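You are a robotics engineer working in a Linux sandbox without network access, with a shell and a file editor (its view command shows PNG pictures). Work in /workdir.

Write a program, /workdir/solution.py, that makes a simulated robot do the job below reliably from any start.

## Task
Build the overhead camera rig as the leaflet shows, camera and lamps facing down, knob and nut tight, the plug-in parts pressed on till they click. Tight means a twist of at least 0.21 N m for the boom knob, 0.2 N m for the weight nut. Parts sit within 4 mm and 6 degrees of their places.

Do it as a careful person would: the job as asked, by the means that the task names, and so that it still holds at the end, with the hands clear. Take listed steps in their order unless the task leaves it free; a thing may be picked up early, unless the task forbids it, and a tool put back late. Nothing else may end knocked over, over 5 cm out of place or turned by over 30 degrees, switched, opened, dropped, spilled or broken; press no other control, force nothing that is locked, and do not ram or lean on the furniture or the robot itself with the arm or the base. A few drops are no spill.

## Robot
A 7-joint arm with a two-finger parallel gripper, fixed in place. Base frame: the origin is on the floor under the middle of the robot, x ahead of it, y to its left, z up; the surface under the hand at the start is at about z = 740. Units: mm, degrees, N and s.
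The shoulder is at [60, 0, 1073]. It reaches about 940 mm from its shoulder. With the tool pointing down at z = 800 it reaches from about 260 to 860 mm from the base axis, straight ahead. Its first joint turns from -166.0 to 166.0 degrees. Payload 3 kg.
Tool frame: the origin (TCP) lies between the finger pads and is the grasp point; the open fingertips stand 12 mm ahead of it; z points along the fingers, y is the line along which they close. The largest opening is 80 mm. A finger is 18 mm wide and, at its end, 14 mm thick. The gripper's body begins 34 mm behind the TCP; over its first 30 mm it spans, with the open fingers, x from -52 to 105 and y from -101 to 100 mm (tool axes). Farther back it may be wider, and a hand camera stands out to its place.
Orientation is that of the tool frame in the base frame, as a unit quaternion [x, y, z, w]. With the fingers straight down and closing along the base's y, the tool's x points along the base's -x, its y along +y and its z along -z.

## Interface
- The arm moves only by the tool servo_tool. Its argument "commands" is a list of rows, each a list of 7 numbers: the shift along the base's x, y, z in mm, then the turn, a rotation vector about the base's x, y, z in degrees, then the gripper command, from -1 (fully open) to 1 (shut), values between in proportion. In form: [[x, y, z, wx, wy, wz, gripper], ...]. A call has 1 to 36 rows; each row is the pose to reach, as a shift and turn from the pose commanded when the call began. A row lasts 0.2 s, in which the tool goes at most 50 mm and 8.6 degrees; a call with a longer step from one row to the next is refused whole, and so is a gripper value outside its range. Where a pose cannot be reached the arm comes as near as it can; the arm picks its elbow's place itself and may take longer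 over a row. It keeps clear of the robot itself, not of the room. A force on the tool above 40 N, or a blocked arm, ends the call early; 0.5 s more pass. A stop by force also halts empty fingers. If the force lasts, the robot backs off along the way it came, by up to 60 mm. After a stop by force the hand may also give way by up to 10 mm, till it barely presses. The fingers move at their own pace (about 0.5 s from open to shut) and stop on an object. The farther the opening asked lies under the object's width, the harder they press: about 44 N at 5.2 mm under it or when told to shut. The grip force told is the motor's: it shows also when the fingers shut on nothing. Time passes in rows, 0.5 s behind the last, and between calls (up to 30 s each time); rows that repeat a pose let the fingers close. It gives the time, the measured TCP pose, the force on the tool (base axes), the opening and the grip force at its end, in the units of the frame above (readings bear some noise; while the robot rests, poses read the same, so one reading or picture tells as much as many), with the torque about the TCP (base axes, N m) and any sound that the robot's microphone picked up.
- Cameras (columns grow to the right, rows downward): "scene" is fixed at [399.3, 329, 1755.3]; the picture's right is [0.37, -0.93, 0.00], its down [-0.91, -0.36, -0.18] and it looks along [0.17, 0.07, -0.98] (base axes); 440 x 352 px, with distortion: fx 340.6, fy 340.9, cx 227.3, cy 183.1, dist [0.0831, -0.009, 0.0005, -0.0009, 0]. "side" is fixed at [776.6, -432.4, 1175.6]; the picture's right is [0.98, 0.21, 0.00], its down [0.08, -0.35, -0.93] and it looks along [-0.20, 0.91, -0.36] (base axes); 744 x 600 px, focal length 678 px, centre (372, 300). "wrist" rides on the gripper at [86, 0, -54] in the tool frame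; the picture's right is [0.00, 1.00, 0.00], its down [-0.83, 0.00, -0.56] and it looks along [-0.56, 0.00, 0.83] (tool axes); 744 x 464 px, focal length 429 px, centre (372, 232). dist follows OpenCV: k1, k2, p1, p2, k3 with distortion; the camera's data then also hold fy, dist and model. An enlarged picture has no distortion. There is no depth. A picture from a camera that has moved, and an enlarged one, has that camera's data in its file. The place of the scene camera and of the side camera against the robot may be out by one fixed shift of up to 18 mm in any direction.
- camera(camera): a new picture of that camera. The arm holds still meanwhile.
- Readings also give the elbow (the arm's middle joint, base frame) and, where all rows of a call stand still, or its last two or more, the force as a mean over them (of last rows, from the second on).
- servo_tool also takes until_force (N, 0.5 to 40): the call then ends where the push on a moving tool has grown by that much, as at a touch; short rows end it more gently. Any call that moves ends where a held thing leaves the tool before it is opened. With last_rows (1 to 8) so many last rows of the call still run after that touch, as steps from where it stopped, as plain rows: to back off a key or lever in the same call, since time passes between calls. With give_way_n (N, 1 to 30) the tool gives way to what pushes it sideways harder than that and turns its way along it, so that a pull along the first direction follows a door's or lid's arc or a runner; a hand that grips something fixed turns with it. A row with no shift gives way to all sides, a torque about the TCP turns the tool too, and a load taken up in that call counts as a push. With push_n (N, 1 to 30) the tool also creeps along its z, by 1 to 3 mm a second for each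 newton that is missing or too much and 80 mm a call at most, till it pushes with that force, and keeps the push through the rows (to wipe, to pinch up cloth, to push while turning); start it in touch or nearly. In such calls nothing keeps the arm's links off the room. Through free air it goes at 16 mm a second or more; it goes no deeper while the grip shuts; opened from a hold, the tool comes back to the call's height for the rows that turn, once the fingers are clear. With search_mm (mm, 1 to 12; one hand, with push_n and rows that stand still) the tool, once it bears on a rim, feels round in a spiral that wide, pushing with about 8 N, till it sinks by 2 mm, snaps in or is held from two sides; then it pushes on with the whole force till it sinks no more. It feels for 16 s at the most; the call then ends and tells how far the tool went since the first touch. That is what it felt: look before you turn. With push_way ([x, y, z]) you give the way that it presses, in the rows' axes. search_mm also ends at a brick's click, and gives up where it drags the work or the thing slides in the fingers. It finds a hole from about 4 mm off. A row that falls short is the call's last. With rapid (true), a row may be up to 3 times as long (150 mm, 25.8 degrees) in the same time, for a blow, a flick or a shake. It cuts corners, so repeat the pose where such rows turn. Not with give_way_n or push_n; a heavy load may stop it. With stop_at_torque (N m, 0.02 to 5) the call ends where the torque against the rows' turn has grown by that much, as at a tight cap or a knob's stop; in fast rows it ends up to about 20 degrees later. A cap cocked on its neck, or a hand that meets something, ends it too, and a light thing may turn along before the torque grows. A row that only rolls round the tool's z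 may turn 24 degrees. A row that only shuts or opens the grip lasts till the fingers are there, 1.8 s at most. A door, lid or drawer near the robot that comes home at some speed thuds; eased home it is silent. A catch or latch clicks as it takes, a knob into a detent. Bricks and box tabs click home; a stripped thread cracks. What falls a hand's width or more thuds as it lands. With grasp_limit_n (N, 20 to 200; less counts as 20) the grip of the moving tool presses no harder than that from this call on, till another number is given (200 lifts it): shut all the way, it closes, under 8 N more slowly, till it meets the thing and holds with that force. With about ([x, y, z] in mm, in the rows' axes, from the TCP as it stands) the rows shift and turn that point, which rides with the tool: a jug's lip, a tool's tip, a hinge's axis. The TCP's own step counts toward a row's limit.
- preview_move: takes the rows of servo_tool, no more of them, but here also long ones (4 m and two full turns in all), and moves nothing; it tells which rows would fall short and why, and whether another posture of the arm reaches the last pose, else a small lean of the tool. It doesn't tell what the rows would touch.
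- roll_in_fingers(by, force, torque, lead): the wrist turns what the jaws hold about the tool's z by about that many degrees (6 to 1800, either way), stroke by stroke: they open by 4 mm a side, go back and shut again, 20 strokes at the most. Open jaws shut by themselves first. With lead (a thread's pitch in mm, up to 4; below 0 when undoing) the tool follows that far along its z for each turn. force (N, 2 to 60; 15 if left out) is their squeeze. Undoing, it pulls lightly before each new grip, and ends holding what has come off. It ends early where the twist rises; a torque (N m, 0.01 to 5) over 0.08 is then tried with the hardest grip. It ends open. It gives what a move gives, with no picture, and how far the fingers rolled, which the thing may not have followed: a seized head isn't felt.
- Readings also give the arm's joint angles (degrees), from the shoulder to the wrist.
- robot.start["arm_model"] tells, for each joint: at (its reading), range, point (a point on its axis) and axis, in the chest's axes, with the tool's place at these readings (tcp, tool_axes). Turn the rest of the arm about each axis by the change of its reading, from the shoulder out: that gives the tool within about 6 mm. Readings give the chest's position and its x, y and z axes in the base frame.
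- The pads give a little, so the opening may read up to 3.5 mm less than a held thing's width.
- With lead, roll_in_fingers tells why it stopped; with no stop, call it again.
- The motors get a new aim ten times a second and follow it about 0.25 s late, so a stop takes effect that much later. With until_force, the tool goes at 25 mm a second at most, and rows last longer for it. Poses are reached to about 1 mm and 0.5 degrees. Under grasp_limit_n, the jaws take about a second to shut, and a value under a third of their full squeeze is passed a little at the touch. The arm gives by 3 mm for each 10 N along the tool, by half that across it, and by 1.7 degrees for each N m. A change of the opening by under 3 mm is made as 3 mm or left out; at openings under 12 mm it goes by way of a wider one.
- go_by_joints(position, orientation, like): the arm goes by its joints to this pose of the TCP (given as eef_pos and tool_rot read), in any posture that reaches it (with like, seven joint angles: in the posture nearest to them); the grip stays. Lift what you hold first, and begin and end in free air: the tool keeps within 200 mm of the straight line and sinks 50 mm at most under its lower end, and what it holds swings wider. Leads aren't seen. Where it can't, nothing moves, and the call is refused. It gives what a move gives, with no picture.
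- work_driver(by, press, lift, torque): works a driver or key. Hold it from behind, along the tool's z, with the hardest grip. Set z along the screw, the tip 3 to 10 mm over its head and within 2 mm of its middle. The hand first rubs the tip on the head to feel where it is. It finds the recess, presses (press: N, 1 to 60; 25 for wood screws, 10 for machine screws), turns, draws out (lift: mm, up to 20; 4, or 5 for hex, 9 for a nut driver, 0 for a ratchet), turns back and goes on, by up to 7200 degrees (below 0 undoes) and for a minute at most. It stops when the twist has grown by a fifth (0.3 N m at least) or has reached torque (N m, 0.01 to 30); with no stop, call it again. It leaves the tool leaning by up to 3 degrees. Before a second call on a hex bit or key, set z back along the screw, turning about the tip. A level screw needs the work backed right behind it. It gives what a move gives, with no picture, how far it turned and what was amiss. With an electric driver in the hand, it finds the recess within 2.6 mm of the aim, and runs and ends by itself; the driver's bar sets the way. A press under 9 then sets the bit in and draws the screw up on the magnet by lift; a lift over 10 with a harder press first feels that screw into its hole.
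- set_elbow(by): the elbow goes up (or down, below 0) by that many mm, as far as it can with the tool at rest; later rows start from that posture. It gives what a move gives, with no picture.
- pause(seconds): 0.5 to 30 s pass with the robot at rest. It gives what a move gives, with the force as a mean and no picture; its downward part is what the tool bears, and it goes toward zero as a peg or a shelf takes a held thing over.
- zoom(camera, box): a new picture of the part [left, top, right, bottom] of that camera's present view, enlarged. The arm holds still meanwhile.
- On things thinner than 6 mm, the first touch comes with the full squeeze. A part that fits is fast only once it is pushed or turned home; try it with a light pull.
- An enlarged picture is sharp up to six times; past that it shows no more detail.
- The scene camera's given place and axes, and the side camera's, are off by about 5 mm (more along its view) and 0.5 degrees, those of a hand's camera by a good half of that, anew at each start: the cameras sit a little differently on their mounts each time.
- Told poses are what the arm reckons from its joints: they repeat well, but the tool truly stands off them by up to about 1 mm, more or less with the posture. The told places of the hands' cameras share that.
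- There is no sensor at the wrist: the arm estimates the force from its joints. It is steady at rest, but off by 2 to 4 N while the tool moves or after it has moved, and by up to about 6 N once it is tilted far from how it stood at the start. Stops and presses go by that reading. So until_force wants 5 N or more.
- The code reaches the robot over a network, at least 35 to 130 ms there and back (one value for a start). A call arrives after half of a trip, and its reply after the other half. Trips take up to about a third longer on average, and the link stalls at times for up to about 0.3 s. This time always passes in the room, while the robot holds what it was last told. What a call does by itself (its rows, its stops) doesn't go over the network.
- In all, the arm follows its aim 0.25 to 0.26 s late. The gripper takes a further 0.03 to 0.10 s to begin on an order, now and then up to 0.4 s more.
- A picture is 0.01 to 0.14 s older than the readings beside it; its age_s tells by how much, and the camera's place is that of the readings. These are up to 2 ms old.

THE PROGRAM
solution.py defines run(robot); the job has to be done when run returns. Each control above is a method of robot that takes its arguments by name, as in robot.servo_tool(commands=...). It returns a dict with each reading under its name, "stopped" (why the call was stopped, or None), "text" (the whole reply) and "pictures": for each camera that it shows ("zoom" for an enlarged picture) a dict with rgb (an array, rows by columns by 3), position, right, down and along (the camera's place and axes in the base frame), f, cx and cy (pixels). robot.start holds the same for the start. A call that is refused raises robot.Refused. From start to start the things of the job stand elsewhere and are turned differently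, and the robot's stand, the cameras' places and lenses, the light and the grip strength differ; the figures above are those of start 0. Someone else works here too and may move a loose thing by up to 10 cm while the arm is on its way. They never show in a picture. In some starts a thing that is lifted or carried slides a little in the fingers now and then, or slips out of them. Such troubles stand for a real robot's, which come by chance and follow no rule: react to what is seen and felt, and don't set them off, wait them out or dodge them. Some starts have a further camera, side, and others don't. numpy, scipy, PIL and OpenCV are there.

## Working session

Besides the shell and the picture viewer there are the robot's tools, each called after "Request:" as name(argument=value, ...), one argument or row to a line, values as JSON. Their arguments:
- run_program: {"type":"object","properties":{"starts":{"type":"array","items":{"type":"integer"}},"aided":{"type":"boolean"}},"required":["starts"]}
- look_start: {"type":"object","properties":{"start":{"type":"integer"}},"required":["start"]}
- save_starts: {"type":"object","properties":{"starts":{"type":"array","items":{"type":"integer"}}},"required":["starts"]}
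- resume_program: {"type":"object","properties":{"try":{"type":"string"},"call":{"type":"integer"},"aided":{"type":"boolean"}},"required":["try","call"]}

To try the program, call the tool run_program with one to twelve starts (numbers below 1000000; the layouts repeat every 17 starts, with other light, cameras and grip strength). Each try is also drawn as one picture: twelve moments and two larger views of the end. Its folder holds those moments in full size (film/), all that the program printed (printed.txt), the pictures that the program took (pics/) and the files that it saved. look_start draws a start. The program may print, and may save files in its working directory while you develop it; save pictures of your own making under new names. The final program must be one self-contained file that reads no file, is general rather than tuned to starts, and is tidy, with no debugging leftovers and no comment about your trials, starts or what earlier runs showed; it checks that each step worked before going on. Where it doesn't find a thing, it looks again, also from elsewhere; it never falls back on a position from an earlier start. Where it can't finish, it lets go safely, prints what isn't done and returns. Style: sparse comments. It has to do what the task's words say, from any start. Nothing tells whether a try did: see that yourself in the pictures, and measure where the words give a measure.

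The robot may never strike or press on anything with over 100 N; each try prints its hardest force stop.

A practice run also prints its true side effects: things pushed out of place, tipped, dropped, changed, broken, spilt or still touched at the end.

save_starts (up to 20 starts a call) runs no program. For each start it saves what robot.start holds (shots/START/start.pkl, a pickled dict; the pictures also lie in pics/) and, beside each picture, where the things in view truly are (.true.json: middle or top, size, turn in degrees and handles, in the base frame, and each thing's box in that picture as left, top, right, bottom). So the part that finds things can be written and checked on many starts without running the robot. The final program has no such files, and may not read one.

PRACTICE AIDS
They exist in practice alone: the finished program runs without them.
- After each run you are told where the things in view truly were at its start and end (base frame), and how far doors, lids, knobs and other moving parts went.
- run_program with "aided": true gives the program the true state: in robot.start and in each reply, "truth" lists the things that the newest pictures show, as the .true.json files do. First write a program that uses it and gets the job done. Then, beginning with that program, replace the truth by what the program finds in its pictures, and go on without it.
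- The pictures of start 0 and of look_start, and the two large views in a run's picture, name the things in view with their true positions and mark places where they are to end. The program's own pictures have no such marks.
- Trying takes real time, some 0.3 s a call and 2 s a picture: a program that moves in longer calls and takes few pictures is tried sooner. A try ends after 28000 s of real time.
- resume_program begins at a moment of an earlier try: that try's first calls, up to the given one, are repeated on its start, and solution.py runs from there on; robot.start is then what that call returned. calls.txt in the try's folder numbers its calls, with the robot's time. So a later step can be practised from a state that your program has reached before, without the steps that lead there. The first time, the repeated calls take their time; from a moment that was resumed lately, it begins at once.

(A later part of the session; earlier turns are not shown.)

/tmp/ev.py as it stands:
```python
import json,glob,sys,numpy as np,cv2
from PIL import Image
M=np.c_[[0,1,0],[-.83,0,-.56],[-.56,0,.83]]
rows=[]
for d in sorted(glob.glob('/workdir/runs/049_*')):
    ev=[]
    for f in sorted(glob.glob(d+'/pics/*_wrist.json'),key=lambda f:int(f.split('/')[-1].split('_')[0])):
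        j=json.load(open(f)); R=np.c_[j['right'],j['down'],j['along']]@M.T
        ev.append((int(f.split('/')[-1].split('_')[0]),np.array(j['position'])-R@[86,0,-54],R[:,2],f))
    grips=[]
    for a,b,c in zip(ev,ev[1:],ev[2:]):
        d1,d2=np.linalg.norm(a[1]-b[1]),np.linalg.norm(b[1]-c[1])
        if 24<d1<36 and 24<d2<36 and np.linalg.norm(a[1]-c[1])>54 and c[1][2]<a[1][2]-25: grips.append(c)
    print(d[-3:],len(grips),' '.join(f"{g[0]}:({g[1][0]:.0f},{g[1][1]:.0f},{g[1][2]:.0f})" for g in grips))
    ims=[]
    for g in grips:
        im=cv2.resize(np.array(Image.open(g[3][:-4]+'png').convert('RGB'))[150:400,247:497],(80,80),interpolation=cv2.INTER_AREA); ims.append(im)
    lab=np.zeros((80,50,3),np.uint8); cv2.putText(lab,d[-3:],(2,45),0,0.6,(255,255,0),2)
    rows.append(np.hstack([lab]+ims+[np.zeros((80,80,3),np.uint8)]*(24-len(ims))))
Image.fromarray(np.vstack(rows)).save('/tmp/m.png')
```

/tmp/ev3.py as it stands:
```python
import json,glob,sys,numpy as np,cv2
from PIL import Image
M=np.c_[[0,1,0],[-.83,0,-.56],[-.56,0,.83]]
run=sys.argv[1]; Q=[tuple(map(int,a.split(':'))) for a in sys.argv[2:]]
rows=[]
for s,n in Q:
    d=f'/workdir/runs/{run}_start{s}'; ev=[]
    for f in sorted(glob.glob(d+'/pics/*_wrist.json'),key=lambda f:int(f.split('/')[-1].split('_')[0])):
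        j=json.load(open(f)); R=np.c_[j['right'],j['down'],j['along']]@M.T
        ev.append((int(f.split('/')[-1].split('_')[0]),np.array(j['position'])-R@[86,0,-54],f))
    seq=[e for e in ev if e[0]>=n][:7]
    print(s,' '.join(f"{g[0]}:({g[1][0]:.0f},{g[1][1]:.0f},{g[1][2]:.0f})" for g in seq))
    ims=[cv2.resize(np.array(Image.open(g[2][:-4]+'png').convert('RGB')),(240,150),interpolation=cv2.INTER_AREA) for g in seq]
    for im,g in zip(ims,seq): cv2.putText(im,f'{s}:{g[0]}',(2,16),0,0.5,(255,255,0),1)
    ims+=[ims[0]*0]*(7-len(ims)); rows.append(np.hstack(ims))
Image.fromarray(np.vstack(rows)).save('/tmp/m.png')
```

```bash
cd /workdir && sed -i 's/(24-len/(28-len/; s/(80,80)/(64,64)/; s/(80,50,3)/(64,50,3)/; s/(80,80,3)/(64,64,3)/' /tmp/ev.py && python3 /tmp/ev.py >/dev/null && cp /tmp/m.png /tmp/grips.png; python3 - <<'E'
import glob,json
from PIL import Image, ImageDraw
d='/workdir/runs/049_start237/pics'
import os
fs=sorted(glob.glob(d+'/*.png'),key=lambda f:int(os.path.basename(f).split('_')[0]))
print([os.path.basename(f) for f in fs if 'wrist' not in f])
E
cat dev/k_job.py
```

```text
['000_scene.png', '000_side.png']


PITCH, THREAD, SQUASH = 1.25, 7.5, 12
# Turn and twist for each roll; past the thread's length less is asked, as the fingers slip on a tight nut.
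ROLLS, UNDO = [(1800, 0.38), (900, 0.38), (900, 0.38), (360, 0.3), (360, 0.26), (360, 0.26)], (-720, 0.57)


class Handler(Scout):
    """Picks parts up and puts them down."""

    def __init__(self, robot):
        super().__init__(robot)
        self.site, self.carried, self.way_out, self.whim = None, None, Z, 0

    def future(self):
        """The parts that are yet to come on the rig, at their places."""
        poses = assembled(self.parts, self.base.T if self.base.built else self.site)
        return [(part.kind.shape, T) for part, T in poses.items() if not part.built]

    def stand(self, part, poses, lead=None, more=()):
        return Stand(self.chain, self.bench, part.kind, poses, [*self.things(part), *more], lead, self.whim)

    def creep(self, tool, step=4.0):
        """A slow straight move that gives up at a touch."""
        for _ in range(3):
            self.arm.line(tool, step, until_force=7)
            if not self.arm.stopped:
                return self.arm.reach(tool, step)
        if gap(self.arm.tool, tool)[0] > 1.5:
            raise Trouble("the hand met something")

    def take(self, part, stance):
        """Grip and lift a part; False if things turn out to lie otherwise than planned for."""
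        arm, planned, known = self.arm, part.T, len(self.things())
        self.way_out, arm.sounds = Z, ""
        self.travel(shifted(stance.tool, stance.back), stance.q)
        arm.open(stance.opening)
        views = [self.look()]
        self.examine(part, views)
        self.refresh(views, part)
        far, angle = gap(*(T @ pose(part.kind.shape.middle) for T in (planned, part.T)))
        if far > 4 or angle > 6 or len(self.things()) < known:
            return False
        self.way_out = unit(stance.back)
        self.creep(shifted(part.T @ inv(planned) @ stance.tool, stance.back * 0.5))
        self.examine(part, views + [self.look()])
        self.creep(part.T @ inv(planned) @ stance.tool)
        arm.open(stance.load.width - SQUASH if part.kind.soft else 0)
        log("grip", part.kind.name, stance.load.width, arm.opening, arm.squeeze, arm.force)  # DEV
        if arm.squeeze < 2 or abs(arm.opening + 0.5 - stance.load.width) > 4 + SQUASH * part.kind.soft:
            arm.open(stance.opening)
            raise Trouble(f"the fingers missed the {part.kind.name}")
        arm.load, self.carried, perched = dataclasses.replace(stance.load, width=arm.opening), part, part.perched
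        part.lose(arm.tool[:3, 3])
        self.gauge([self.look()])
        if perched:
            arm.line(shifted(arm.tool, part.lead * Z), 3, until_force=12)
            if arm.stopped:
                part.perched = part.stuck = True
                self.let_go(part, stance)
                raise Trouble(f"the {part.kind.name} is stuck")
        self.way_out = Z
        arm.line(shifted(arm.tool, stance.lift * Z), 8)
        return True

    def press(self, goal, force, idle, slant=0 * Z):
        """Go down till the hand bears with a force or there is a click; gives the height left above the goal."""
        arm, touch = self.arm, np.inf
        for _ in range(30):
            felt, left = arm.force - idle, arm.tool[2, 3] - goal[2, 3]
            if "snap" in arm.sounds or felt[2] > force or left < -4:
                break
            if felt[2] < 4 and 1.5 < left < touch - 3:
                arm.line(shifted(arm.tool, -(left + 0.5) * Z), 1.2, until_force=6)
                touch = arm.tool[2, 3] - goal[2, 3]
            else:
                side = (felt - felt[2] * slant)[:2]
                arm.shift((*(side - side.clip(-3, 3)) * 0.12, -np.clip((force - felt[2]) / 3, 0.8, 2)))
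        log("press", force, arm.force - idle, arm.tool[:3, 3] - goal[:3, 3], arm.sounds)  # DEV
        return arm.tool[2, 3] - goal[2, 3]

    def ease(self, idle):
        """Give way till the hand barely bears on anything."""
        for _ in range(4):
            felt = self.arm.force - idle
            if np.linalg.norm(felt) > 5:
                self.arm.shift(felt * (0.12, 0.12, 0.35))

    def let_go(self, part, stance):
        arm = self.arm
        part.T, self.way_out = arm.tool @ inv(arm.load.hold), unit(stance.back)
        arm.open(stance.opening)
        arm.line(shifted(arm.tool, stance.back), 10)

    def set_down(self, part, stance):
        """Put the held part on the table."""
        arm = self.arm
        self.travel(shifted(stance.T @ arm.load.hold, (stance.lift + 10) * Z), stance.q)
        self.gauge([self.look()])
        goal = stance.T @ arm.load.hold
        arm.reach(shifted(goal, 12 * Z), 6)
        idle, arm.sounds = arm.force, ""
        if self.press(goal, 5 + 20 * (part is self.base), idle) > 8:
            raise Trouble(f"the {part.kind.name} does not get down on the table")
        self.let_go(part, stance)
        part.T, part.up, part.blocked = stance.T, stance.T[:3, 2], False
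        self.bench.claim(*part.item)
        if part.T[2, 2] > 0.99 or part.kind.as_laid_out(part.T):
            self.examine(part, [self.look()])
        else:
            part.lose(apply(part.T, part.kind.shape.middle))

    def parking(self, part, rest, spot):
        """The stand for a part at a free spot; a lying one points across the arm, which can then lean along it."""
        heading = np.arctan2(rest[1, 2], rest[0, 2])
        if abs(rest[2, 2]) < 0.99:
            yaws = np.radians(self.bearing(spot) + np.array([90, -90, 60, -60, 120, -120])) - heading
        else:
            yaws = np.radians(np.arange(0, 360 / part.kind.symmetry, 30) if part.kind.symmetry else [0])
        poses = [placed(shifted(rest, self.bench.height * Z), (*spot[:2], yaw)) for yaw in yaws]
        inland = self.bench.spots()[1]
        near = cKDTree(np.vstack([apply(T, shape.cloud)[:, :2] for shape, T in self.things(part)]))
        clouds = (apply(T, part.kind.shape.cloud) for T in poses)
        poses = [T for T, P in zip(poses, clouds) if inland(P).min() > 15 and near.query(P[:, :2])[0].min() > 12]
        return poses and self.stand(part, poses, more=[] if part.kind in (BASE, BOOM) else self.future())

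    def parkings(self, part, rests, near):
        """Stands for a part at free spots, the best first."""
        spots = parking_spots(self.bench, self.chain.shoulder, self.things(part) + self.future(), part.kind, near)
        return filter(None, (self.parking(part, rest, spot) for rest, spot in itertools.product(rests, spots)))

    def plan_aside(self, part, patience=1):
        """Stances that set a part down where it is easier to take, more upright if that can be done."""
        source, kind, rests = self.stand(part, [part.T]), part.kind, []
        for rest in sorted(kind.rests, key=lambda r: -r[2, 2]):
            gain = rest[2, 2] - part.T[2, 2]
            rests += [rest] if gain > -0.5 else []
            rests += kind.teeters(rest) if gain > 0.5 and not kind.as_laid_out(part.T) else []
        stands = self.parkings(part, rests, part.T[:3, 3]) if transfer(source, patience=1) else ()
        return next(filter(None, (transfer(source, stand, patience=patience) for stand in stands)), None)

    def move(self, part, stances):
        """Carry out a planned move over the table; False if there is no plan."""
        if stances:  # DEV
            log("aside", part.kind.name, stances[1].T[:3, 3], round(stances[1].T[2, 2]), [round(float(s.cost), 1) for s in stances])  # DEV
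        if stances and self.take(part, stances[0]):
            self.set_down(part, stances[1])
        return bool(stances)

    def unload(self):
        """Put the held part down at a free spot, in one of its ways of resting if that can be done."""
        arm, part = self.arm, self.carried
        for stand in () if arm.load.astray else self.parkings(part, part.kind.rests, arm.tool[:3, 3]):
            if stance := stand.best(arm.load):
                return self.set_down(part, stance)
        for spot in parking_spots(self.bench, self.chain.shoulder, self.things(), part.kind, arm.tool[:3, 3]):
            with contextlib.suppress(NoWay):
                R = turn(Z, self.bearing(spot) - self.bearing(arm.tool[:3, 3])) @ arm.tool[:3, :3]
                self.travel(pose(spot + (2 * part.kind.shape.radius + 60) * Z, R))
                return self.lay_down()
        raise Trouble(f"there is no place to put the {part.kind.name} down")

    def lay_down(self):
        """Lower the held part till it bears on something, and leave it there."""
        arm = self.arm
        arm.line(shifted(arm.tool, (self.bench.height - arm.tool[2, 3]) * Z), 3, until_force=6)
        arm.open(arm.opening + 14)
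        self.carried.lose(arm.tool[:3, 3])
        arm.line(shifted(arm.tool, -80 * arm.tool[:3, 2]), 10)

    @contextlib.contextmanager
    def supposing(self, poses):
        """Plan as if parts had other poses, or none."""
        real = {part: part.T for part in poses}
        for part, T in poses.items():
            part.T = T
        yield
        for part, T in real.items():
            part.T = T

    def stroke(self, group, push):
        """Where the shut fingertips start to push things along, with the posture there; None if there's no room."""
        foot, way = group[0], unit(push)
        own, side = apply(foot.T, foot.kind.shape.cloud[::2]), np.cross(Z, way)
        before, after, span = self.room(), self.bench.room(self.things(*group)), np.ptp(own @ side)
        leans = itertools.product((0, 15, -15, 23, -23, 35, -35, 45, -45), (0, 20, -20, 40, -40))
        leans = sorted(leans, key=lambda pair: np.hypot(*pair))[:-8]
        offsets = (0, 0.22 * span, -0.22 * span) if span > 80 and not foot.built else (0,)
        for offset, (tilt, roll), flip in itertools.product(offsets, leans, (1, -1)):
            R = turn(side, tilt) @ turn(way, roll) @ np.c_[flip * way, -flip * side, -Z]
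            tool = pose(apply(foot.T, foot.kind.core) + offset * side - 12 * R[:, 2], R)
            tool[2, 3] += own[:, 2].min() + 2 - hand(0).above(tool[2])
            if self.chain.posture(tool)[1] > 30:
                continue
            while hand(0).spare(apply(inv(tool), own)) < 3:
                tool = shifted(tool, -3 * way)
            q, back = self.chain.posture(tool)[0], -60 * R[:, 2]
            stops = [(before, s * back) for s in (0, 0.5, 1)] + [(after, s * push) for s in (0.3, 0.6, 1.1)]
            if q is not None and fingers(0).depth(apply(inv(shifted(tool, 15 * way)), own)).max() > 4:
                if all(self.fits(room, shifted(tool, d), q) for room, d in (*stops, (after, push + back))):
                    return tool, q
        return None

    def fits(self, room, tool, q):
        there, strain = self.chain.posture(tool, q, 5)
        return strain < 12 and np.abs(there - q).max() < 45 and room.spare_for(*self.chain.forward(there), 0) > 0

    def slides(self, group, push):
        """Whether things can slide over the table without meeting others."""
        inland, others = self.bench.spots()[1], self.things(*group) + self.bench.boards
        cloud = np.vstack([apply(part.T, part.kind.shape.cloud[::2]) for part in group])
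        path = np.vstack([cloud + s * push for s in np.arange(1, 0, -10 / np.linalg.norm(push))])
        for shape, T in others:
            P = apply(inv(T), path)
            if shape.depth(P[np.linalg.norm(P - shape.middle, axis=1) < shape.radius]).max(initial=0) > 2:
                return False
        foot = cloud[cloud[:, 2] < cloud[:, 2].min() + 25]
        return inland(foot + push / 2).min() > 0 and inland(foot + push).min() > 15

    def pushes(self, part=None):
        """Shifts over the table; for a part those that take it inwards or away from high things, the best first."""
        pushes = np.vstack([far * Rod.spokes(spread(12, 1) + RANDOM.random()) for far in (45, 90, 140)])
        if not part:
            return pushes
        high = np.vstack([apply(T, shape.cloud) for shape, T in self.bench.boards + self.rig(part)])
        P = (apply(part.T, part.kind.shape.corners) + np.vstack([0 * Z, pushes])[:, None])[..., :2]
        reach = np.abs(np.linalg.norm(P.mean(axis=1) - self.chain.shoulder[:2], axis=1) - 550)
        freedom = cKDTree(high[:, :2]).query(P)[0].mean(axis=1).clip(0, 150) - (reach - 150).clip(0)
        gain = (freedom[1:] - freedom[0]) / (np.linalg.norm(pushes, axis=1) + 60)
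        return pushes[np.argsort(-gain)[:np.sum(gain > 0.15)]]

    def plan_shove(self, group, pushes, plan=lambda: True):
        """The first push that can be made and after which there is a plan, with its stroke; or None."""
        for push in pushes if group else ():
            stroke = self.slides(group, push) and self.stroke(group, push)
            with self.supposing({part: shifted(part.T, push) for part in group}):
                if stroke and plan():
                    return push, *stroke
        return None

    def shove(self, group, *planning):
        """Push a part, or the parts of the rig, over the table; False if no push helps."""
        arm, planned = self.arm, self.plan_shove(group, *planning)
        if not planned:
            return False
        foot, (push, tool, q) = group[0], planned
        log("shove", foot.kind.name, push, round(lean(-tool[:3, 2])), tool[:3, 3])  # DEV
        arm.open(0)
        self.way_out = -tool[:3, 2]
        self.travel(shifted(tool, 60 * self.way_out), q)
        self.creep(tool)
        arm.line(shifted(tool, push + 5 * unit(push)), 3, until_force=28 if foot is self.base else 12)
        done = (arm.tool - tool)[:3, 3] * (1, 1, 0) - 5 * unit(push)
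        for part in group:
            part.T = shifted(part.T, done)
        arm.line(shifted(arm.tool, -8 * unit(push)), 4)
        arm.line(shifted(arm.tool, 60 * self.way_out), 10)
        if foot.built:
            self.confirm_rig(self.circle(apply(foot.T, 100 * Z), [(-60, -5), (60, -5)], (300, 370, 440)))
        else:
            foot.lose(apply(foot.T, foot.kind.core))
        return True

    def drag(self, part):
        """Draw in a thing that is too far out to get behind, with the shut fingertips on its top."""
        arm, room, own = self.arm, self.bench.room(self.things(part)), apply(part.T, part.kind.shape.cloud)
        face = own[own[:, 2] > own[:, 2].max() - 1]
        inner = face[np.argsort(np.linalg.norm(face - self.chain.shoulder, axis=1))[:len(face) // 3 + 1]]
        tops = face.mean(axis=0), inner.mean(axis=0)
        pushes = [push for push in self.pushes(part) if self.slides([part], push)]
        for push, top, tilt, yaw in itertools.product(pushes, tops, (15, 25, 35, 45), range(0, 360, 45)):
            R = turn(Z, self.bearing(top)) @ turn(Y, -tilt) @ turn(Z, yaw) @ DOWN
            lowest_tip = -np.sign(R[2].round(2)) * (9, 14, 12)
            tool = pose(top - R @ lowest_tip, R)
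            q, stops = self.chain.posture(tool)[0], (50 * Z, 0 * Z, push / 2, push, push + 50 * Z)
< truncated lines 277-339 >
...""
        arm, parent = self.arm, part.parent
        above = shifted(nearest_alike(part.kind, part.seat, stance.T) @ arm.load.hold, (part.lead + 6) * Z)
        tools = self.lookouts(self.look(), above, stance.q, apply(part.seat, part.lead * Z), parent)
        views = self.look_from(tools, stance.q)
        if not views:
            raise NoWay(f"there is no way to the seat of the {part.kind.name}")
        self.gauge(views)
        self.confirm_rig(views)
        return nearest_alike(part.kind, self.seat_in(views, part), stance.T)

    def seat_in(self, views, part):
        """A part's seat, measured on the nearby edges of what bears it."""
        parent, within = part.parent, (apply(part.seat, part.lead / 2 * Z), 55)
        others = self.rig(parent, part) + ([(part.kind.shape, part.seat)] if part.T is not None else [])
        D, score = fit([parent.item], views, (1, 1, 0.6, 0.3, 0.3, 2), others, (1.2, 0.6, 0.3), within=within)
        log("aim", round(score, 2), (D @ part.seat - part.seat)[:3, 3], rotvec(D))  # DEV
        return D @ part.seat if score > AGREE else part.seat

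    def slant(self, part):
        """The sideways share of a push on a part that keeps the rig from tipping."""
        lever = part.seat[:3, 3] - self.base.T[:3, 3]
        return 0.4 * lever * (1, 1, 0) / max(lever[2], 200)

    def feel(self, idle):
        """Slide the held part round on a rim in a widening spiral; True once it sinks."""
        arm, at = self.arm, 0 * Z
        arm.shift(0.4 * ((arm.force - idle)[2] - 8) * Z)
        top, turns = arm.tool[2, 3], 4.5 * np.sqrt(spread(80, 1))
        for piece in (0.7 * turns[:, None] * Rod.spokes(turns)).reshape(-1, 5, 3):
            arm.follow([shifted(arm.tool, p - at) for p in piece])
            at = piece[-1]
            if arm.tool[2, 3] < top - 1.5:
                log("felt", at)  # DEV
                return True
        arm.shift(-at)
        return False

    def insert(self, part, goal, idle):
        """Let the held part into its seat; False if it stays on the rim or meets nothing."""
        arm, within = self.arm, THREAD + 2.5 if part.kind.joint == "screw" else min(0.6 * part.lead, 4)
        for force in (8, 12, 11, 11, 11):
            left = self.press(goal, force, idle)
            if "snap" in arm.sounds or left < within:
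                return "snap" in arm.sounds or left > -4 or (arm.force - idle)[2] > 4
            if force > 8 and not self.feel(idle):
                break
        return False

    def threaded(self, seat):
        """Whether the held knob or nut is upright on its stud, and has not just tipped or slid in the fingers."""
        sure = self.gauge([self.look()])
        T = inv(seat) @ self.arm.tool @ inv(self.arm.load.hold)
        log("threaded", sure, T[:3, 3], round(lean(T[:3, 2]), 1))  # DEV
        return sure and T[2, 3] < THREAD + 2.5 and lean(T[:3, 2]) < 5

    def put_on(self, part, stance):
        """Bring the held part over its seat, let it in and make it fast."""
        arm, joint = self.arm, part.kind.joint
        seat = self.aim(part, stance)
        self.travel(shifted(seat @ arm.load.hold, (part.lead + 6) * Z), stance.q)
        self.gauge([self.look()])
        goal = seat @ arm.load.hold
        arm.reach(shifted(goal, (part.lead + 3) * Z), 4)
        idle, arm.sounds, part.up = arm.force, "", Z
        entered = self.insert(part, goal, idle)
        if entered and joint == "snap":
            self.press(goal, 31, idle, self.slant(part))
            part.fast = "snap" in arm.sounds
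        self.ease(idle)
        if entered and joint == "screw":
            entered = self.threaded(seat)
        if not entered:
            arm.line(shifted(arm.tool, (goal[2, 3] + part.lead + 10 - arm.tool[2, 3]) * Z), 2, until_force=12)
            if not arm.stopped:
                raise Trouble(f"the {part.kind.name} does not go in")
            part.stuck = True
            self.ease(idle)
        part.perched = True
        if entered and joint == "screw" and lean(-arm.tool[:3, 2]) < 5:
            part.T = arm.tool @ inv(arm.load.hold)
            arm.open(stance.opening)
            self.screw_down(part)
        else:
            self.let_go(part, stance)

    def over(self, part, height, opening):
        """Bring the upright hand over a part on the rig; gives its pose with the TCP at a height on the part."""
        room, options = self.bench.room(self.things(part)), []
        for yaw in range(0, 360, 15):
            tool = pose(apply(part.T, height * Z), turn(Z, yaw) @ DOWN)
            q, strain = self.chain.posture(shifted(tool, 35 * Z))
            spare = room.spare_for(tool, self.chain.forward(q)[1], opening) if strain < 12 else -np.inf
            if spare > -2:
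                options.append((min(spare, 6) - strain - abs(q[6] - self.arm.q[6]) / 60, tool, q))
        if not options:
            return None
        _, tool, q = max(options, key=lambda o: o[0])
        self.way_out = Z
        self.travel(shifted(tool, 35 * Z), q)
        self.arm.open(opening)
        return tool

    def screw_down(self, part):
        """Turn a knob or nut till it is tight; one that went tight before it was down is first undone."""
        arm, lowest = self.arm, part.seat[2, 3] + 15.5
        spot = apply(part.T, 15.5 * Z)
        for by, twist in [UNDO] * part.fast + ROLLS:
            arm.reach(pose(spot, turn(Z, rotvec(arm.tool[:3, :3] @ DOWN)[2]) @ DOWN), 5)
            arm.roll(by, np.sign(by) * PITCH, twist)
            log("roll", arm.stopped, arm.tool[:3, 3] - part.seat[:3, 3], arm.sounds, DEV["tail"])  # DEV
            spot[2] = max(min(arm.tool[2, 3], lowest + THREAD), lowest)
            part.fast = by > 0 and "twist" in str(arm.stopped)
            if by > 0 and arm.stopped:
                break
        arm.open(part.kind.grips[0][1] + 10)
        arm.line(shifted(arm.tool, 60 * Z), 10)

    def push_home(self, part, tool):
        """Press on a plug-in part, harder than any of them needs; a plain one that never clicks is upside down."""
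        arm = self.arm
        self.creep(shifted(tool, 6 * Z))
        idle, heard, arm.sounds = arm.force, arm.sounds, ""
        self.press(tool, 33, idle, self.slant(part))
        part.fast = part.fast or "snap" in heard + arm.sounds
        if (arm.force - idle)[2] > 33 and not part.fast:
            part.fast, part.up = (False, -Z) if part.kind.plain else (True, Z)
        self.ease(idle)
        arm.line(shifted(tool, 50 * Z), 10)

    def judge(self, part, views):
        """Find a part at or just above its seat; it counts as built if it is fast and home."""
        seat, kind, fits = self.seat_in(views, part), part.kind, []
        for up in (0, 4, 8, 14):
            start = shifted(seat, up * Z)
            D, score = fit([(kind.shape, start)], views, (1.5, 1.5, 3, 2, 2, 3), self.rig(part), (2, 1, 0.5))
            fits.append((score - 0.003 * up, D @ start))
        score, T = max(fits, key=lambda f: f[0])
        paint = match(kind, T, uncovered(views, []))
        off, angle = apply(T, kind.shape.middle) - apply(seat, kind.shape.middle), gap(T, seat)[1]
        log("judge", kind.name, round(score, 2), round(paint, 2), off, round(angle, 1), part.fast)  # DEV
        part.T, part.perched = part.oriented(T), score > (0.35 if paint > 0.3 else 0.7) and off[2] > -4
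        home = np.linalg.norm(off) < 3.2 and off[2] < (2.5 if kind.joint == "loose" else 1.5) and angle < 5.5
        part.built = part.perched and part.fast and home
        if part.built:
            found = inv(seat) @ T
            part.T = part.seat @ pose(found[:3, 3] * (1, 1, 0), turn(Z, rotvec(found)[2]))

    def inspect(self, part):
        """Look at a part that should be on its seat, from near by and, if that leaves a doubt, from all round."""
        arm, views = self.arm, [self.look()]
        top = apply(part.seat, part.kind.shape.size[2] * Z)
        views += self.look_from(self.lookouts(views[0], arm.tool, arm.q, top, part), arm.q)
        self.track(views)
        self.judge(part, views)
        if not part.perched or (part.fast and not part.built):
            views += self.circle(top, [(-70, 0), (0, -20), (70, 0)], (180, 240, 300))
            self.confirm_rig(views)
            self.judge(part, views)
        if not part.perched:
            part.lose(top)
            part.fast = part.kind.joint == "loose"

    def search(self, part):
        """A part that is nowhere on the table may have dropped onto its seat."""
        super().search(part)
        if part.missing and part.parent and part.parent.built:
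            part.T = part.seat
            self.inspect(part)
            part.missing = part.T is None

    def advance(self, part):
        """One step towards a part being home."""
        joint, off = part.kind.joint, gap(part.T, part.seat)[0] if part.perched else np.inf
        on_thread = joint == "screw" and (off < THREAD + 2.5 or part.stuck)
        if self.arm.load:
            stance = self.stand(part, [part.seat], part.lead).best(self.arm.load)
            if not stance:
                return self.unload()
            self.put_on(part, stance)
        elif on_thread and self.over(part, 15.5, part.kind.grips[0][1] + 12) is not None:
            self.screw_down(part)
        elif joint == "snap" and off < 3.5 and (tool := self.over(part, part.kind.shape.size[2] + 12, 0)) is not None:
            self.push_home(part, tool)
        elif stance := self.fetch(part):
            self.put_on(part, stance)
        else:
            return None
        return self.inspect(part)

    def back_out(self):
        arm = self.arm
        if self.room().spare_for(*self.chain.forward(arm.q), arm.opening, arm.load) < 10:
            arm.line(shifted(arm.tool, 40 * self.way_out), 4, until_force=12)

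    def regroup(self, part):
        """Get the hand out of whatever it was doing, and see what became of the part."""
        arm, carried = self.arm, self.carried
        if carried and carried.T is None and not arm.load and not carried.missing:
            carried.lose(arm.tool[:3, 3])
            arm.open(min(carried.kind.grips[0][1] + 12, 80))
        self.back_out()
        if part is carried and part.parent and part.parent.built and not arm.load:
            if part.perched or (part.T is None and np.linalg.norm((part.last - part.seat[:3, 3])[:2]) < 50):
                part.T = part.seat if part.T is None else part.T
                self.inspect(part)

    def persist(self, part, step, done):
        """Repeat a step till it is done, looking for lost parts and recovering from mishaps on the way."""
        searches = misses = 0
        for _ in range(24):
            if done():
                return
            lost, load = [p for p in self.parts if p.T is None and (p is part or not p.missing)], self.arm.load
            self.whim = 2 * max(misses - 1, 0)
            try:
                if load and (load.astray or self.carried is not part or misses % 3 == 0 or step != self.advance):
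                    self.unload()
                elif lost and not load:
                    searches += part.missing
                    self.search(lost[0])
                else:
                    step(part)
            except Trouble as trouble:
                log("TROUBLE", trouble, self.arm.tool[:3, 3].round(), self.arm.opening, self.arm.squeeze)  # DEV
                misses += 4 if isinstance(trouble, NoPlan) else 1
                if misses > 9:
                    raise
                with contextlib.suppress(Trouble):
                    self.regroup(part)
            if searches > 0 and part.missing:
                raise Trouble(f"the {part.kind.name} is not to be seen")
        raise Trouble(f"the {part.kind.name} does not get to its place")

    def choose_site(self, stay=False):
        """Choose where the rig will stand and point, and note the parts that it would put out of reach."""
        best = (np.inf, [], None)
        for S in BASE.alike():
            site = self.base.T @ S
            best = min(best, (*effort(self.chain, self.bench, self.parts, site, best[0]), site), key=lambda b: b[0])
        stay = stay or best[0] <= 16
        for site in () if stay else roomy_sites(self.bench, self.chain.shoulder, self.things(self.base)):
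            work, blocked = effort(self.chain, self.bench, self.parts, site, best[0] - 4)
            best = min(best, (work + 4, blocked, site), key=lambda b: b[0])
        log("site", round(best[0], 1), best[2][:3, 3], best[2][:3, 0], gap(best[2], self.base.T)[0], [p.kind.name for p in best[1]])  # DEV
        self.site = best[2]
        for part in self.parts:
            part.blocked = part in best[1]

    def place_base(self, base):
        if gap(base.T, self.site)[0] < 15:
            base.T, base.built = nearest_alike(BASE, base.T, self.site), True
            return

        def plan():
            return transfer(self.stand(base, [base.T]), self.stand(base, [self.site]))

        if not (self.move(base, plan()) or self.make_room(base, plan)):
            self.choose_site(stay=True)

    def clear_away(self, part):
        part.blocked = self.loosen(part) and part.blocked

    def review(self):
        """Look the whole rig over for parts that have been knocked off."""
        views = self.circle(apply(self.parts[3].T, (70, 0, 20)), [(-70, 0), (0, -20), (70, 0)], (260, 320, 380))
        self.track(views)
        for part in self.parts[:8:-1] if views else ():
            if not any(p.parent is part and (p.built or p.perched) for p in self.parts):
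                self.judge(part, views)
                if not part.built:
                    self.inspect(part)

    def work(self):
        self.survey()
        self.choose_site()
        self.persist(self.base, self.place_base, lambda: self.base.built)
        for part in self.parts:
            with contextlib.suppress(Trouble):
                self.persist(part, self.clear_away, lambda: not part.blocked)
        for _ in range(2):
            for part in self.parts[1:]:
                self.persist(part, self.advance, lambda: part.built)
            self.review()
            if all(part.built for part in self.parts):
                break

    def retire(self):
        """Put down what is held and lift the hand clear."""
        with contextlib.suppress(Trouble):
            self.back_out()
            if self.arm.load:
                self.unload()
        with contextlib.suppress(Trouble):
            if self.arm.load:
                self.lay_down()
            self.overlook(NEAR_ROW[:1], self.bench.centre)


def run(robot):
    builder = Builder(robot)
    try:
        builder.work()
    except Exception as trouble:
        print(f"Stopped: {trouble}.")
    builder.retire()
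    undone = [part.kind.name for part in builder.parts if not part.built]
    print("Not done: " + ", ".join(undone) if undone else "The rig is built.")
```

View /tmp/grips.png

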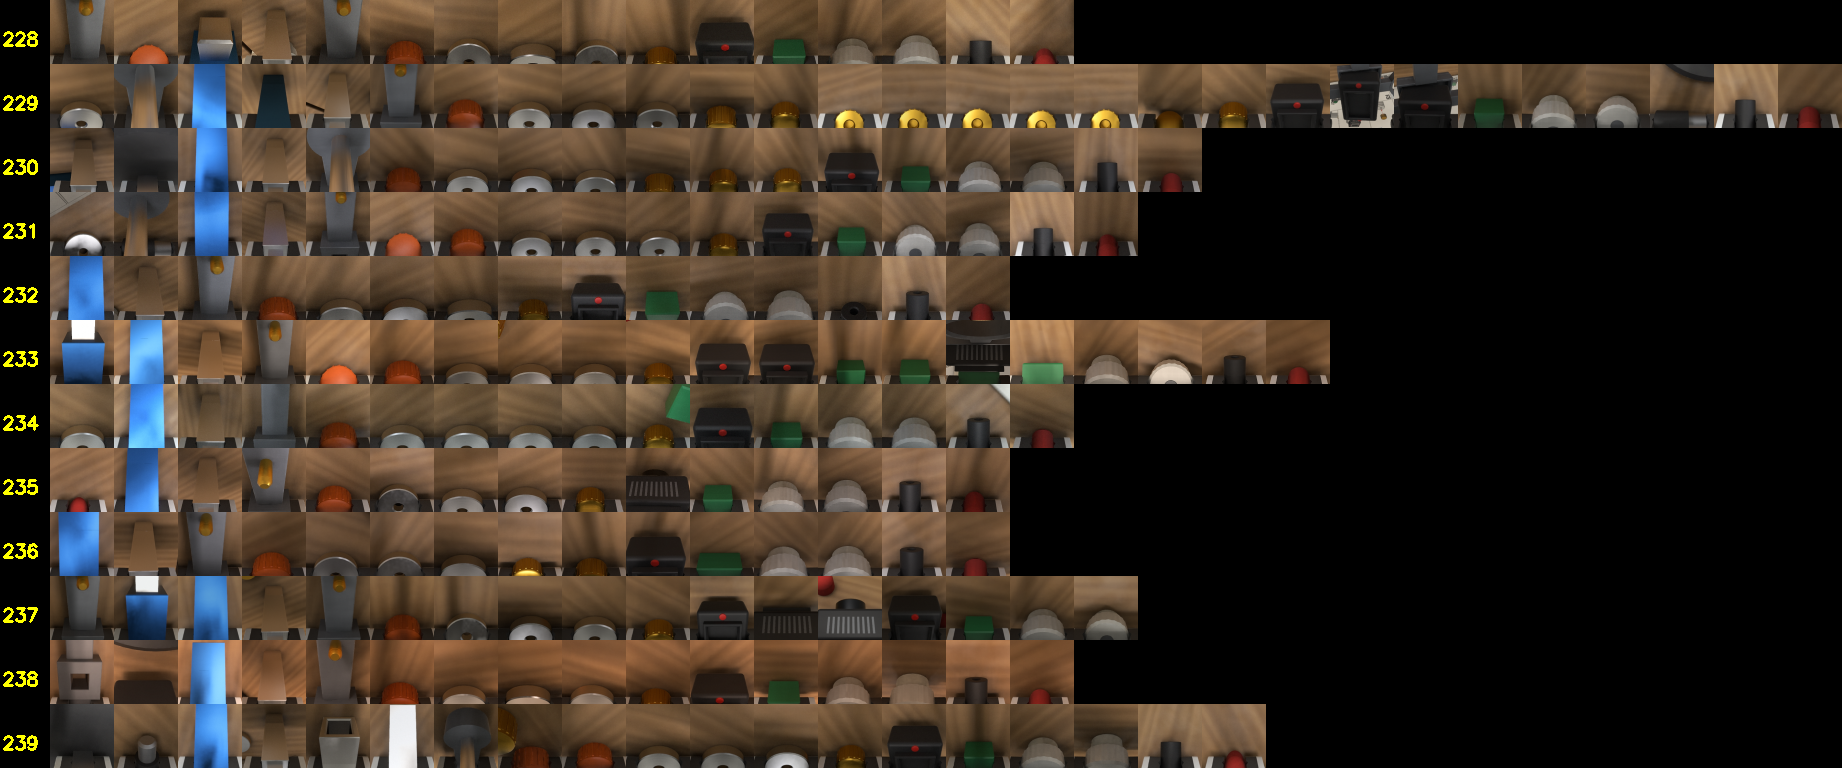

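```bash
cd /workdir && python3 /tmp/ev3.py 049 237:512 237:532 237:556 237:585 237:602 237:625 237:650 237:680 237:706
```

```text
237 513:(508,275,810) 519:(513,281,781) 521:(513,281,800) 529:(416,291,1026) 531:(514,230,979) 533:(507,150,965) 537:(519,241,999)
237 533:(507,150,965) 537:(519,241,999) 539:(646,259,883) 542:(603,301,965) 544:(668,253,979) 546:(656,173,966) 550:(464,396,944)
237 558:(435,137,1151) 562:(282,332,1150) 564:(333,441,1151) 566:(467,320,1151) 569:(554,162,1150) 572:(628,547,972) 575:(656,464,972)
237 587:(663,298,796) 593:(650,304,770) 600:(665,13,797) 612:(621,74,966) 614:(663,6,979) 617:(622,-64,966) 620:(657,25,844)
237 612:(621,74,966) 614:(663,6,979) 617:(622,-64,966) 620:(657,25,844) 623:(649,11,844) 626:(658,-3,844) 630:(658,24,845)
237 626:(658,-3,844) 630:(658,24,845) 633:(649,11,843) 636:(657,-3,844) 640:(658,25,844) 643:(649,10,844) 646:(658,-3,845)
237 650:(436,138,1151) 653:(281,332,1151) 655:(333,442,1150) 658:(468,321,1150) 661:(554,162,1151) 665:(557,-34,1150) 667:(439,-14,1151)
237 680:(488,446,1151) 682:(530,455,1158) 684:(476,507,1158) 688:(656,492,1053) 690:(675,476,1054) 692:(595,520,965) 695:(682,412,965)
237 706:(333,441,1151) 708:(468,321,1151) 711:(553,162,1150) 714:(739,73,844) 716:(732,59,843) 719:(741,46,844) 724:(711,-2,800)
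```

View /tmp/m.png

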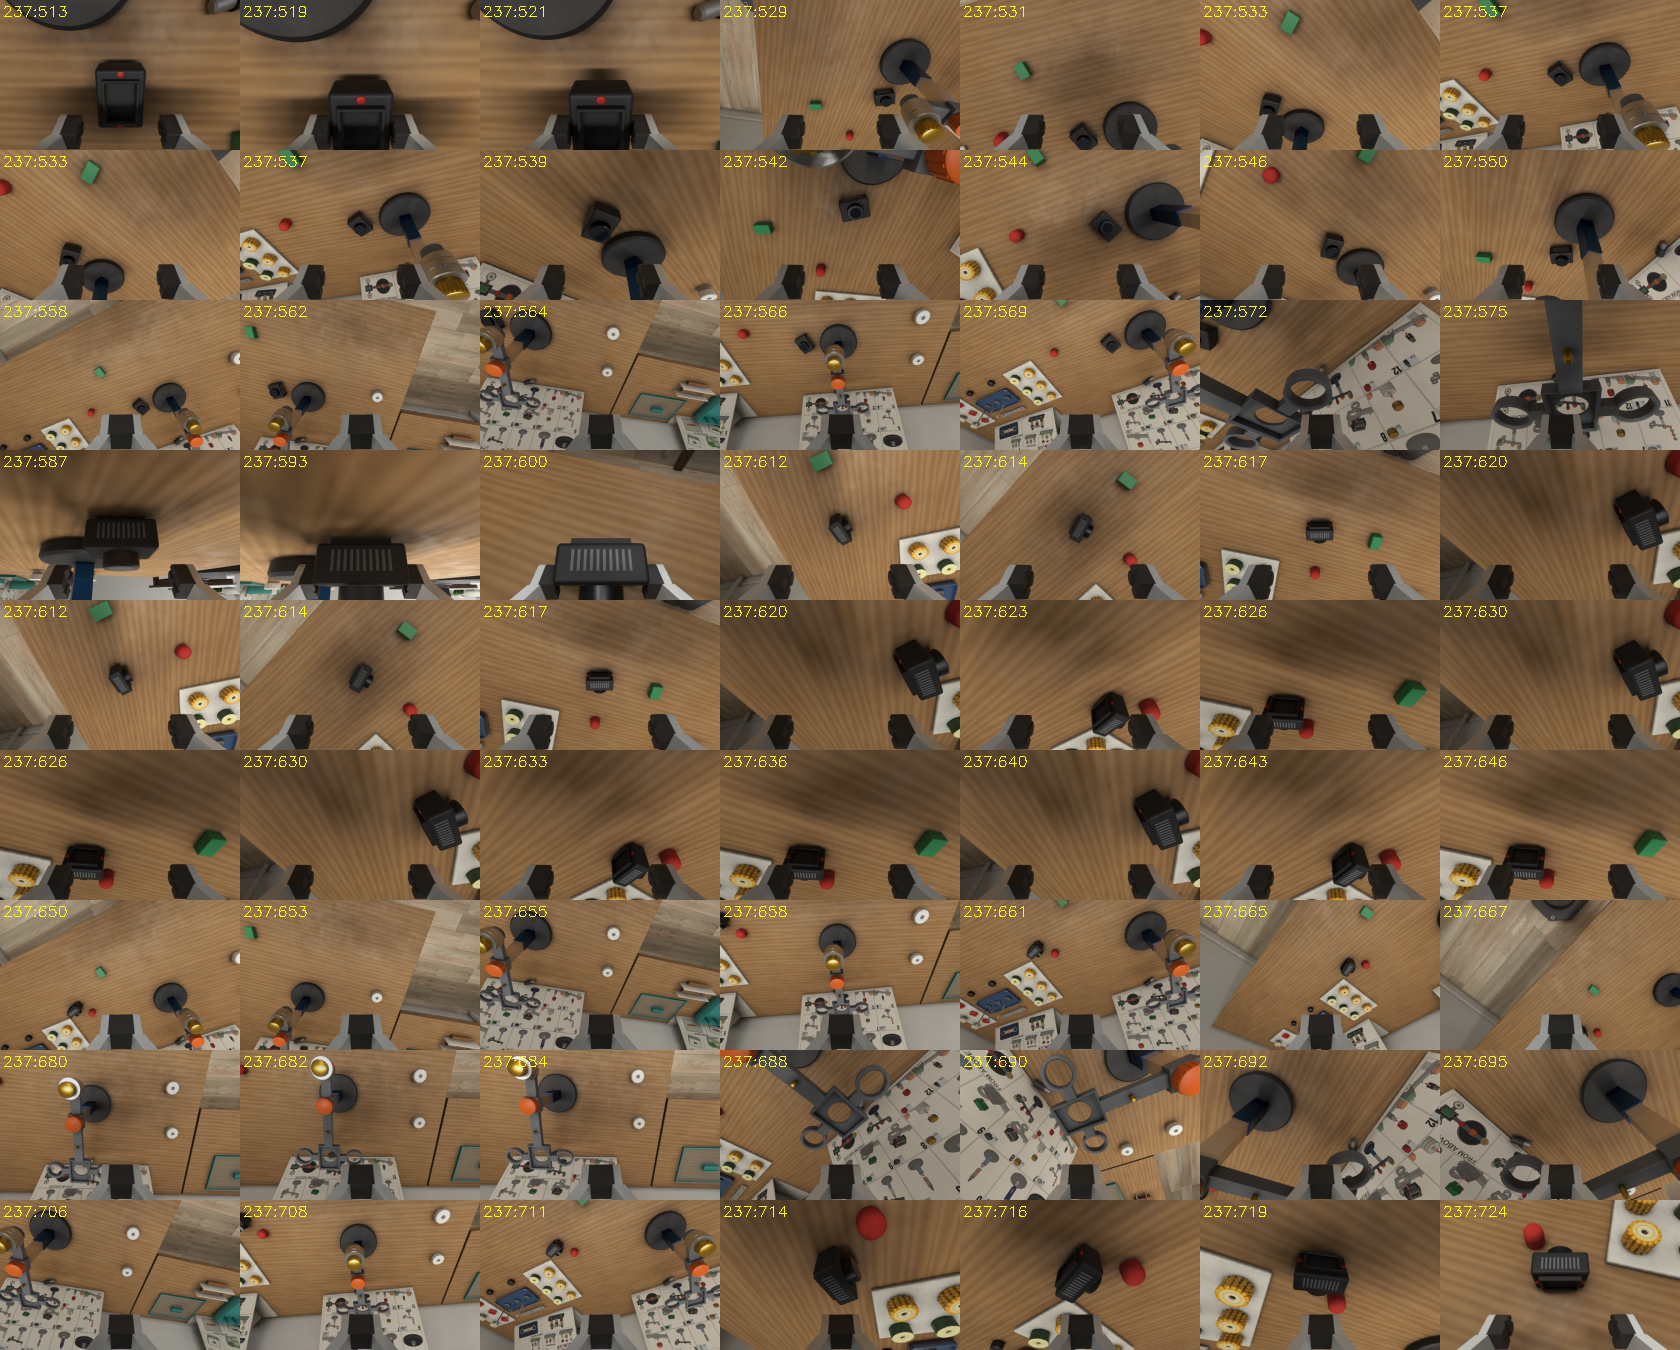

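```bash
cd /workdir && python3 /tmp/ev3.py 049 229:545 229:572 229:610 229:655 229:828 229:930 229:955 229:985 229:1140
```

```text
229 547:(630,-576,757) 553:(394,-391,786) 561:(402,-405,812) 564:(394,-391,821) 568:(394,-391,791) 574:(394,-391,761) 576:(394,-391,781)
229 574:(394,-391,761) 576:(394,-391,781) 581:(421,-316,963) 584:(395,-393,977) 587:(316,-406,964) 590:(426,-462,801) 593:(432,-461,802)
229 612:(429,-459,758) 617:(390,-402,793) 630:(420,-317,963) 633:(394,-393,977) 637:(314,-406,963) 639:(394,-376,802) 642:(400,-374,801)
229 658:(399,-372,759) 663:(391,-381,794) 676:(419,-296,963) 678:(394,-373,977) 680:(316,-388,963) 682:(400,-363,802) 685:(407,-362,802)
229 831:(395,-370,760) 836:(392,-392,795) 848:(420,-317,963) 850:(394,-393,977) 853:(316,-406,963) 855:(389,-397,802) 857:(396,-397,802)
229 930:(89,-652,812) 936:(89,-652,783) 938:(90,-652,803) 942:(344,-741,997) 945:(413,-678,997) 947:(455,-687,1005) 949:(376,-712,1005)
229 956:(366,-709,1050) 959:(368,-714,1024) 964:(370,-712,994) 970:(374,-711,964) 973:(373,-712,1008) 975:(344,-742,995) 977:(417,-674,995)
229 994:(380,-708,1017) 996:(361,-725,1026) 998:(418,-675,1025) 1003:(90,-779,820) 1008:(91,-780,791) 1014:(90,-780,761) 1016:(90,-780,781)
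229 1143:(217,-690,788) 1148:(216,-690,757) 1153:(13,-592,788) 1161:(13,-592,817) 1164:(14,-591,818) 1169:(14,-590,787) 1175:(14,-590,757)
```

View /tmp/m.png

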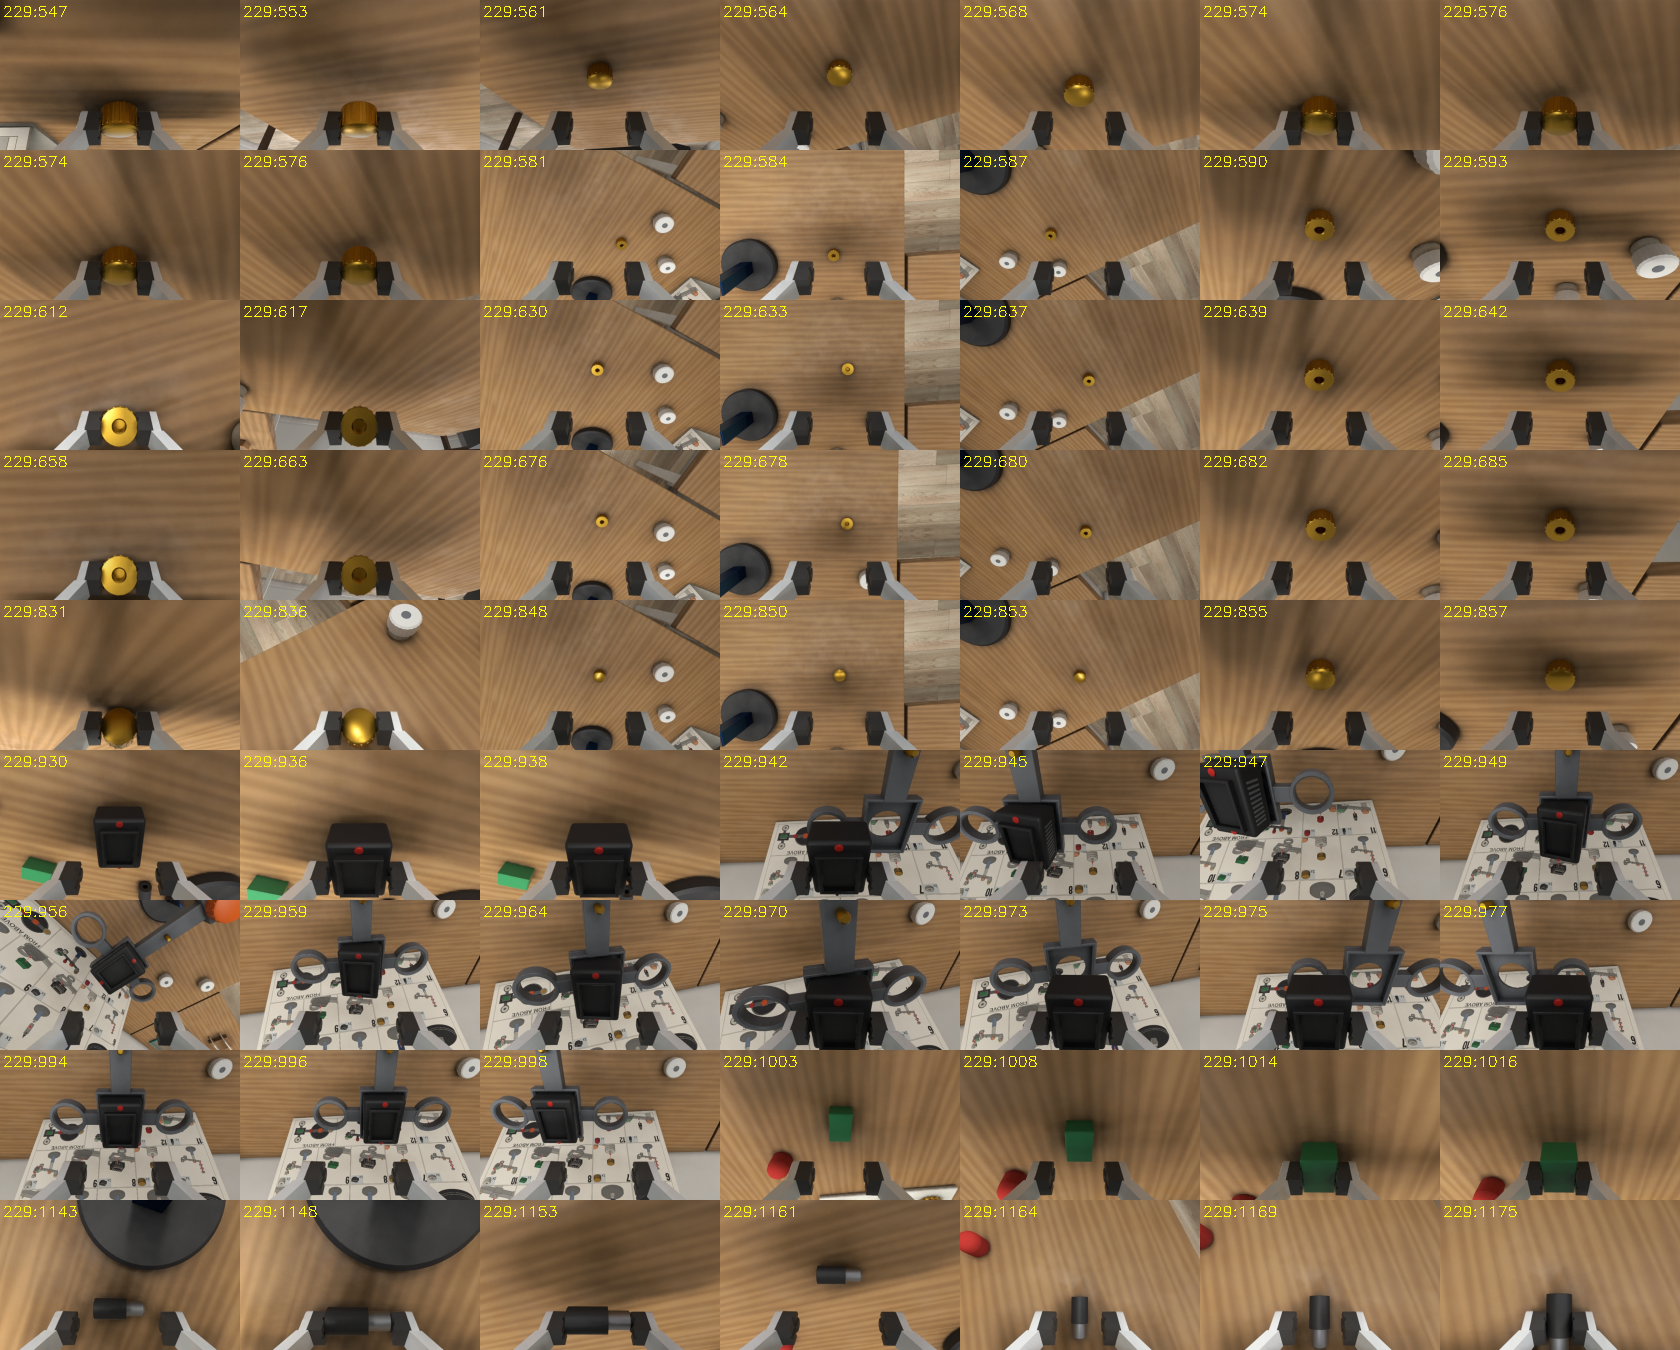

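```bash
cd /workdir && python3 /tmp/ev3.py 049 233:520 233:598 233:635 233:660 233:715 230:470 230:497 231:268 234:311
```

```text
233 522:(726,123,783) 524:(727,123,803) 528:(689,369,968) 531:(748,245,968) 535:(739,299,847) 538:(737,285,846) 541:(749,276,846)
233 601:(498,550,762) 603:(497,550,782) 608:(420,561,968) 612:(526,476,968) 616:(479,527,817) 620:(400,427,971) 622:(480,400,972)
233 638:(478,527,761) 640:(478,527,781) 646:(598,537,994) 648:(672,471,994) 650:(636,504,986) 677:(636,504,1034) 679:(617,522,1042)
233 677:(636,504,1034) 679:(617,522,1042) 681:(673,471,1043) 711:(635,502,1036) 713:(653,485,1044) 715:(599,536,1044) 718:(645,494,1039)
233 715:(599,536,1044) 718:(645,494,1039) 723:(645,494,1007) 729:(646,495,977) 736:(310,493,790) 749:(239,479,968) 751:(319,486,980)
230 473:(869,147,757) 476:(654,10,786) 484:(639,10,813) 487:(655,9,822) 492:(655,9,791) 499:(655,10,761) 501:(655,10,781)
230 499:(655,10,761) 501:(655,10,781) 506:(673,-108,964) 508:(694,-182,976) 511:(633,-232,963) 514:(711,-178,803) 517:(719,-169,802)
231 270:(695,-565,757) 278:(458,-271,787) 285:(448,-312,800) 289:(460,-268,821) 294:(459,-267,791) 300:(459,-267,760) 302:(459,-267,780)
234 313:(436,-406,755) 316:(436,-407,775) 320:(462,-330,968) 322:(438,-407,983) 324:(358,-422,968) 327:(440,-408,809) 331:(439,-408,810)
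```

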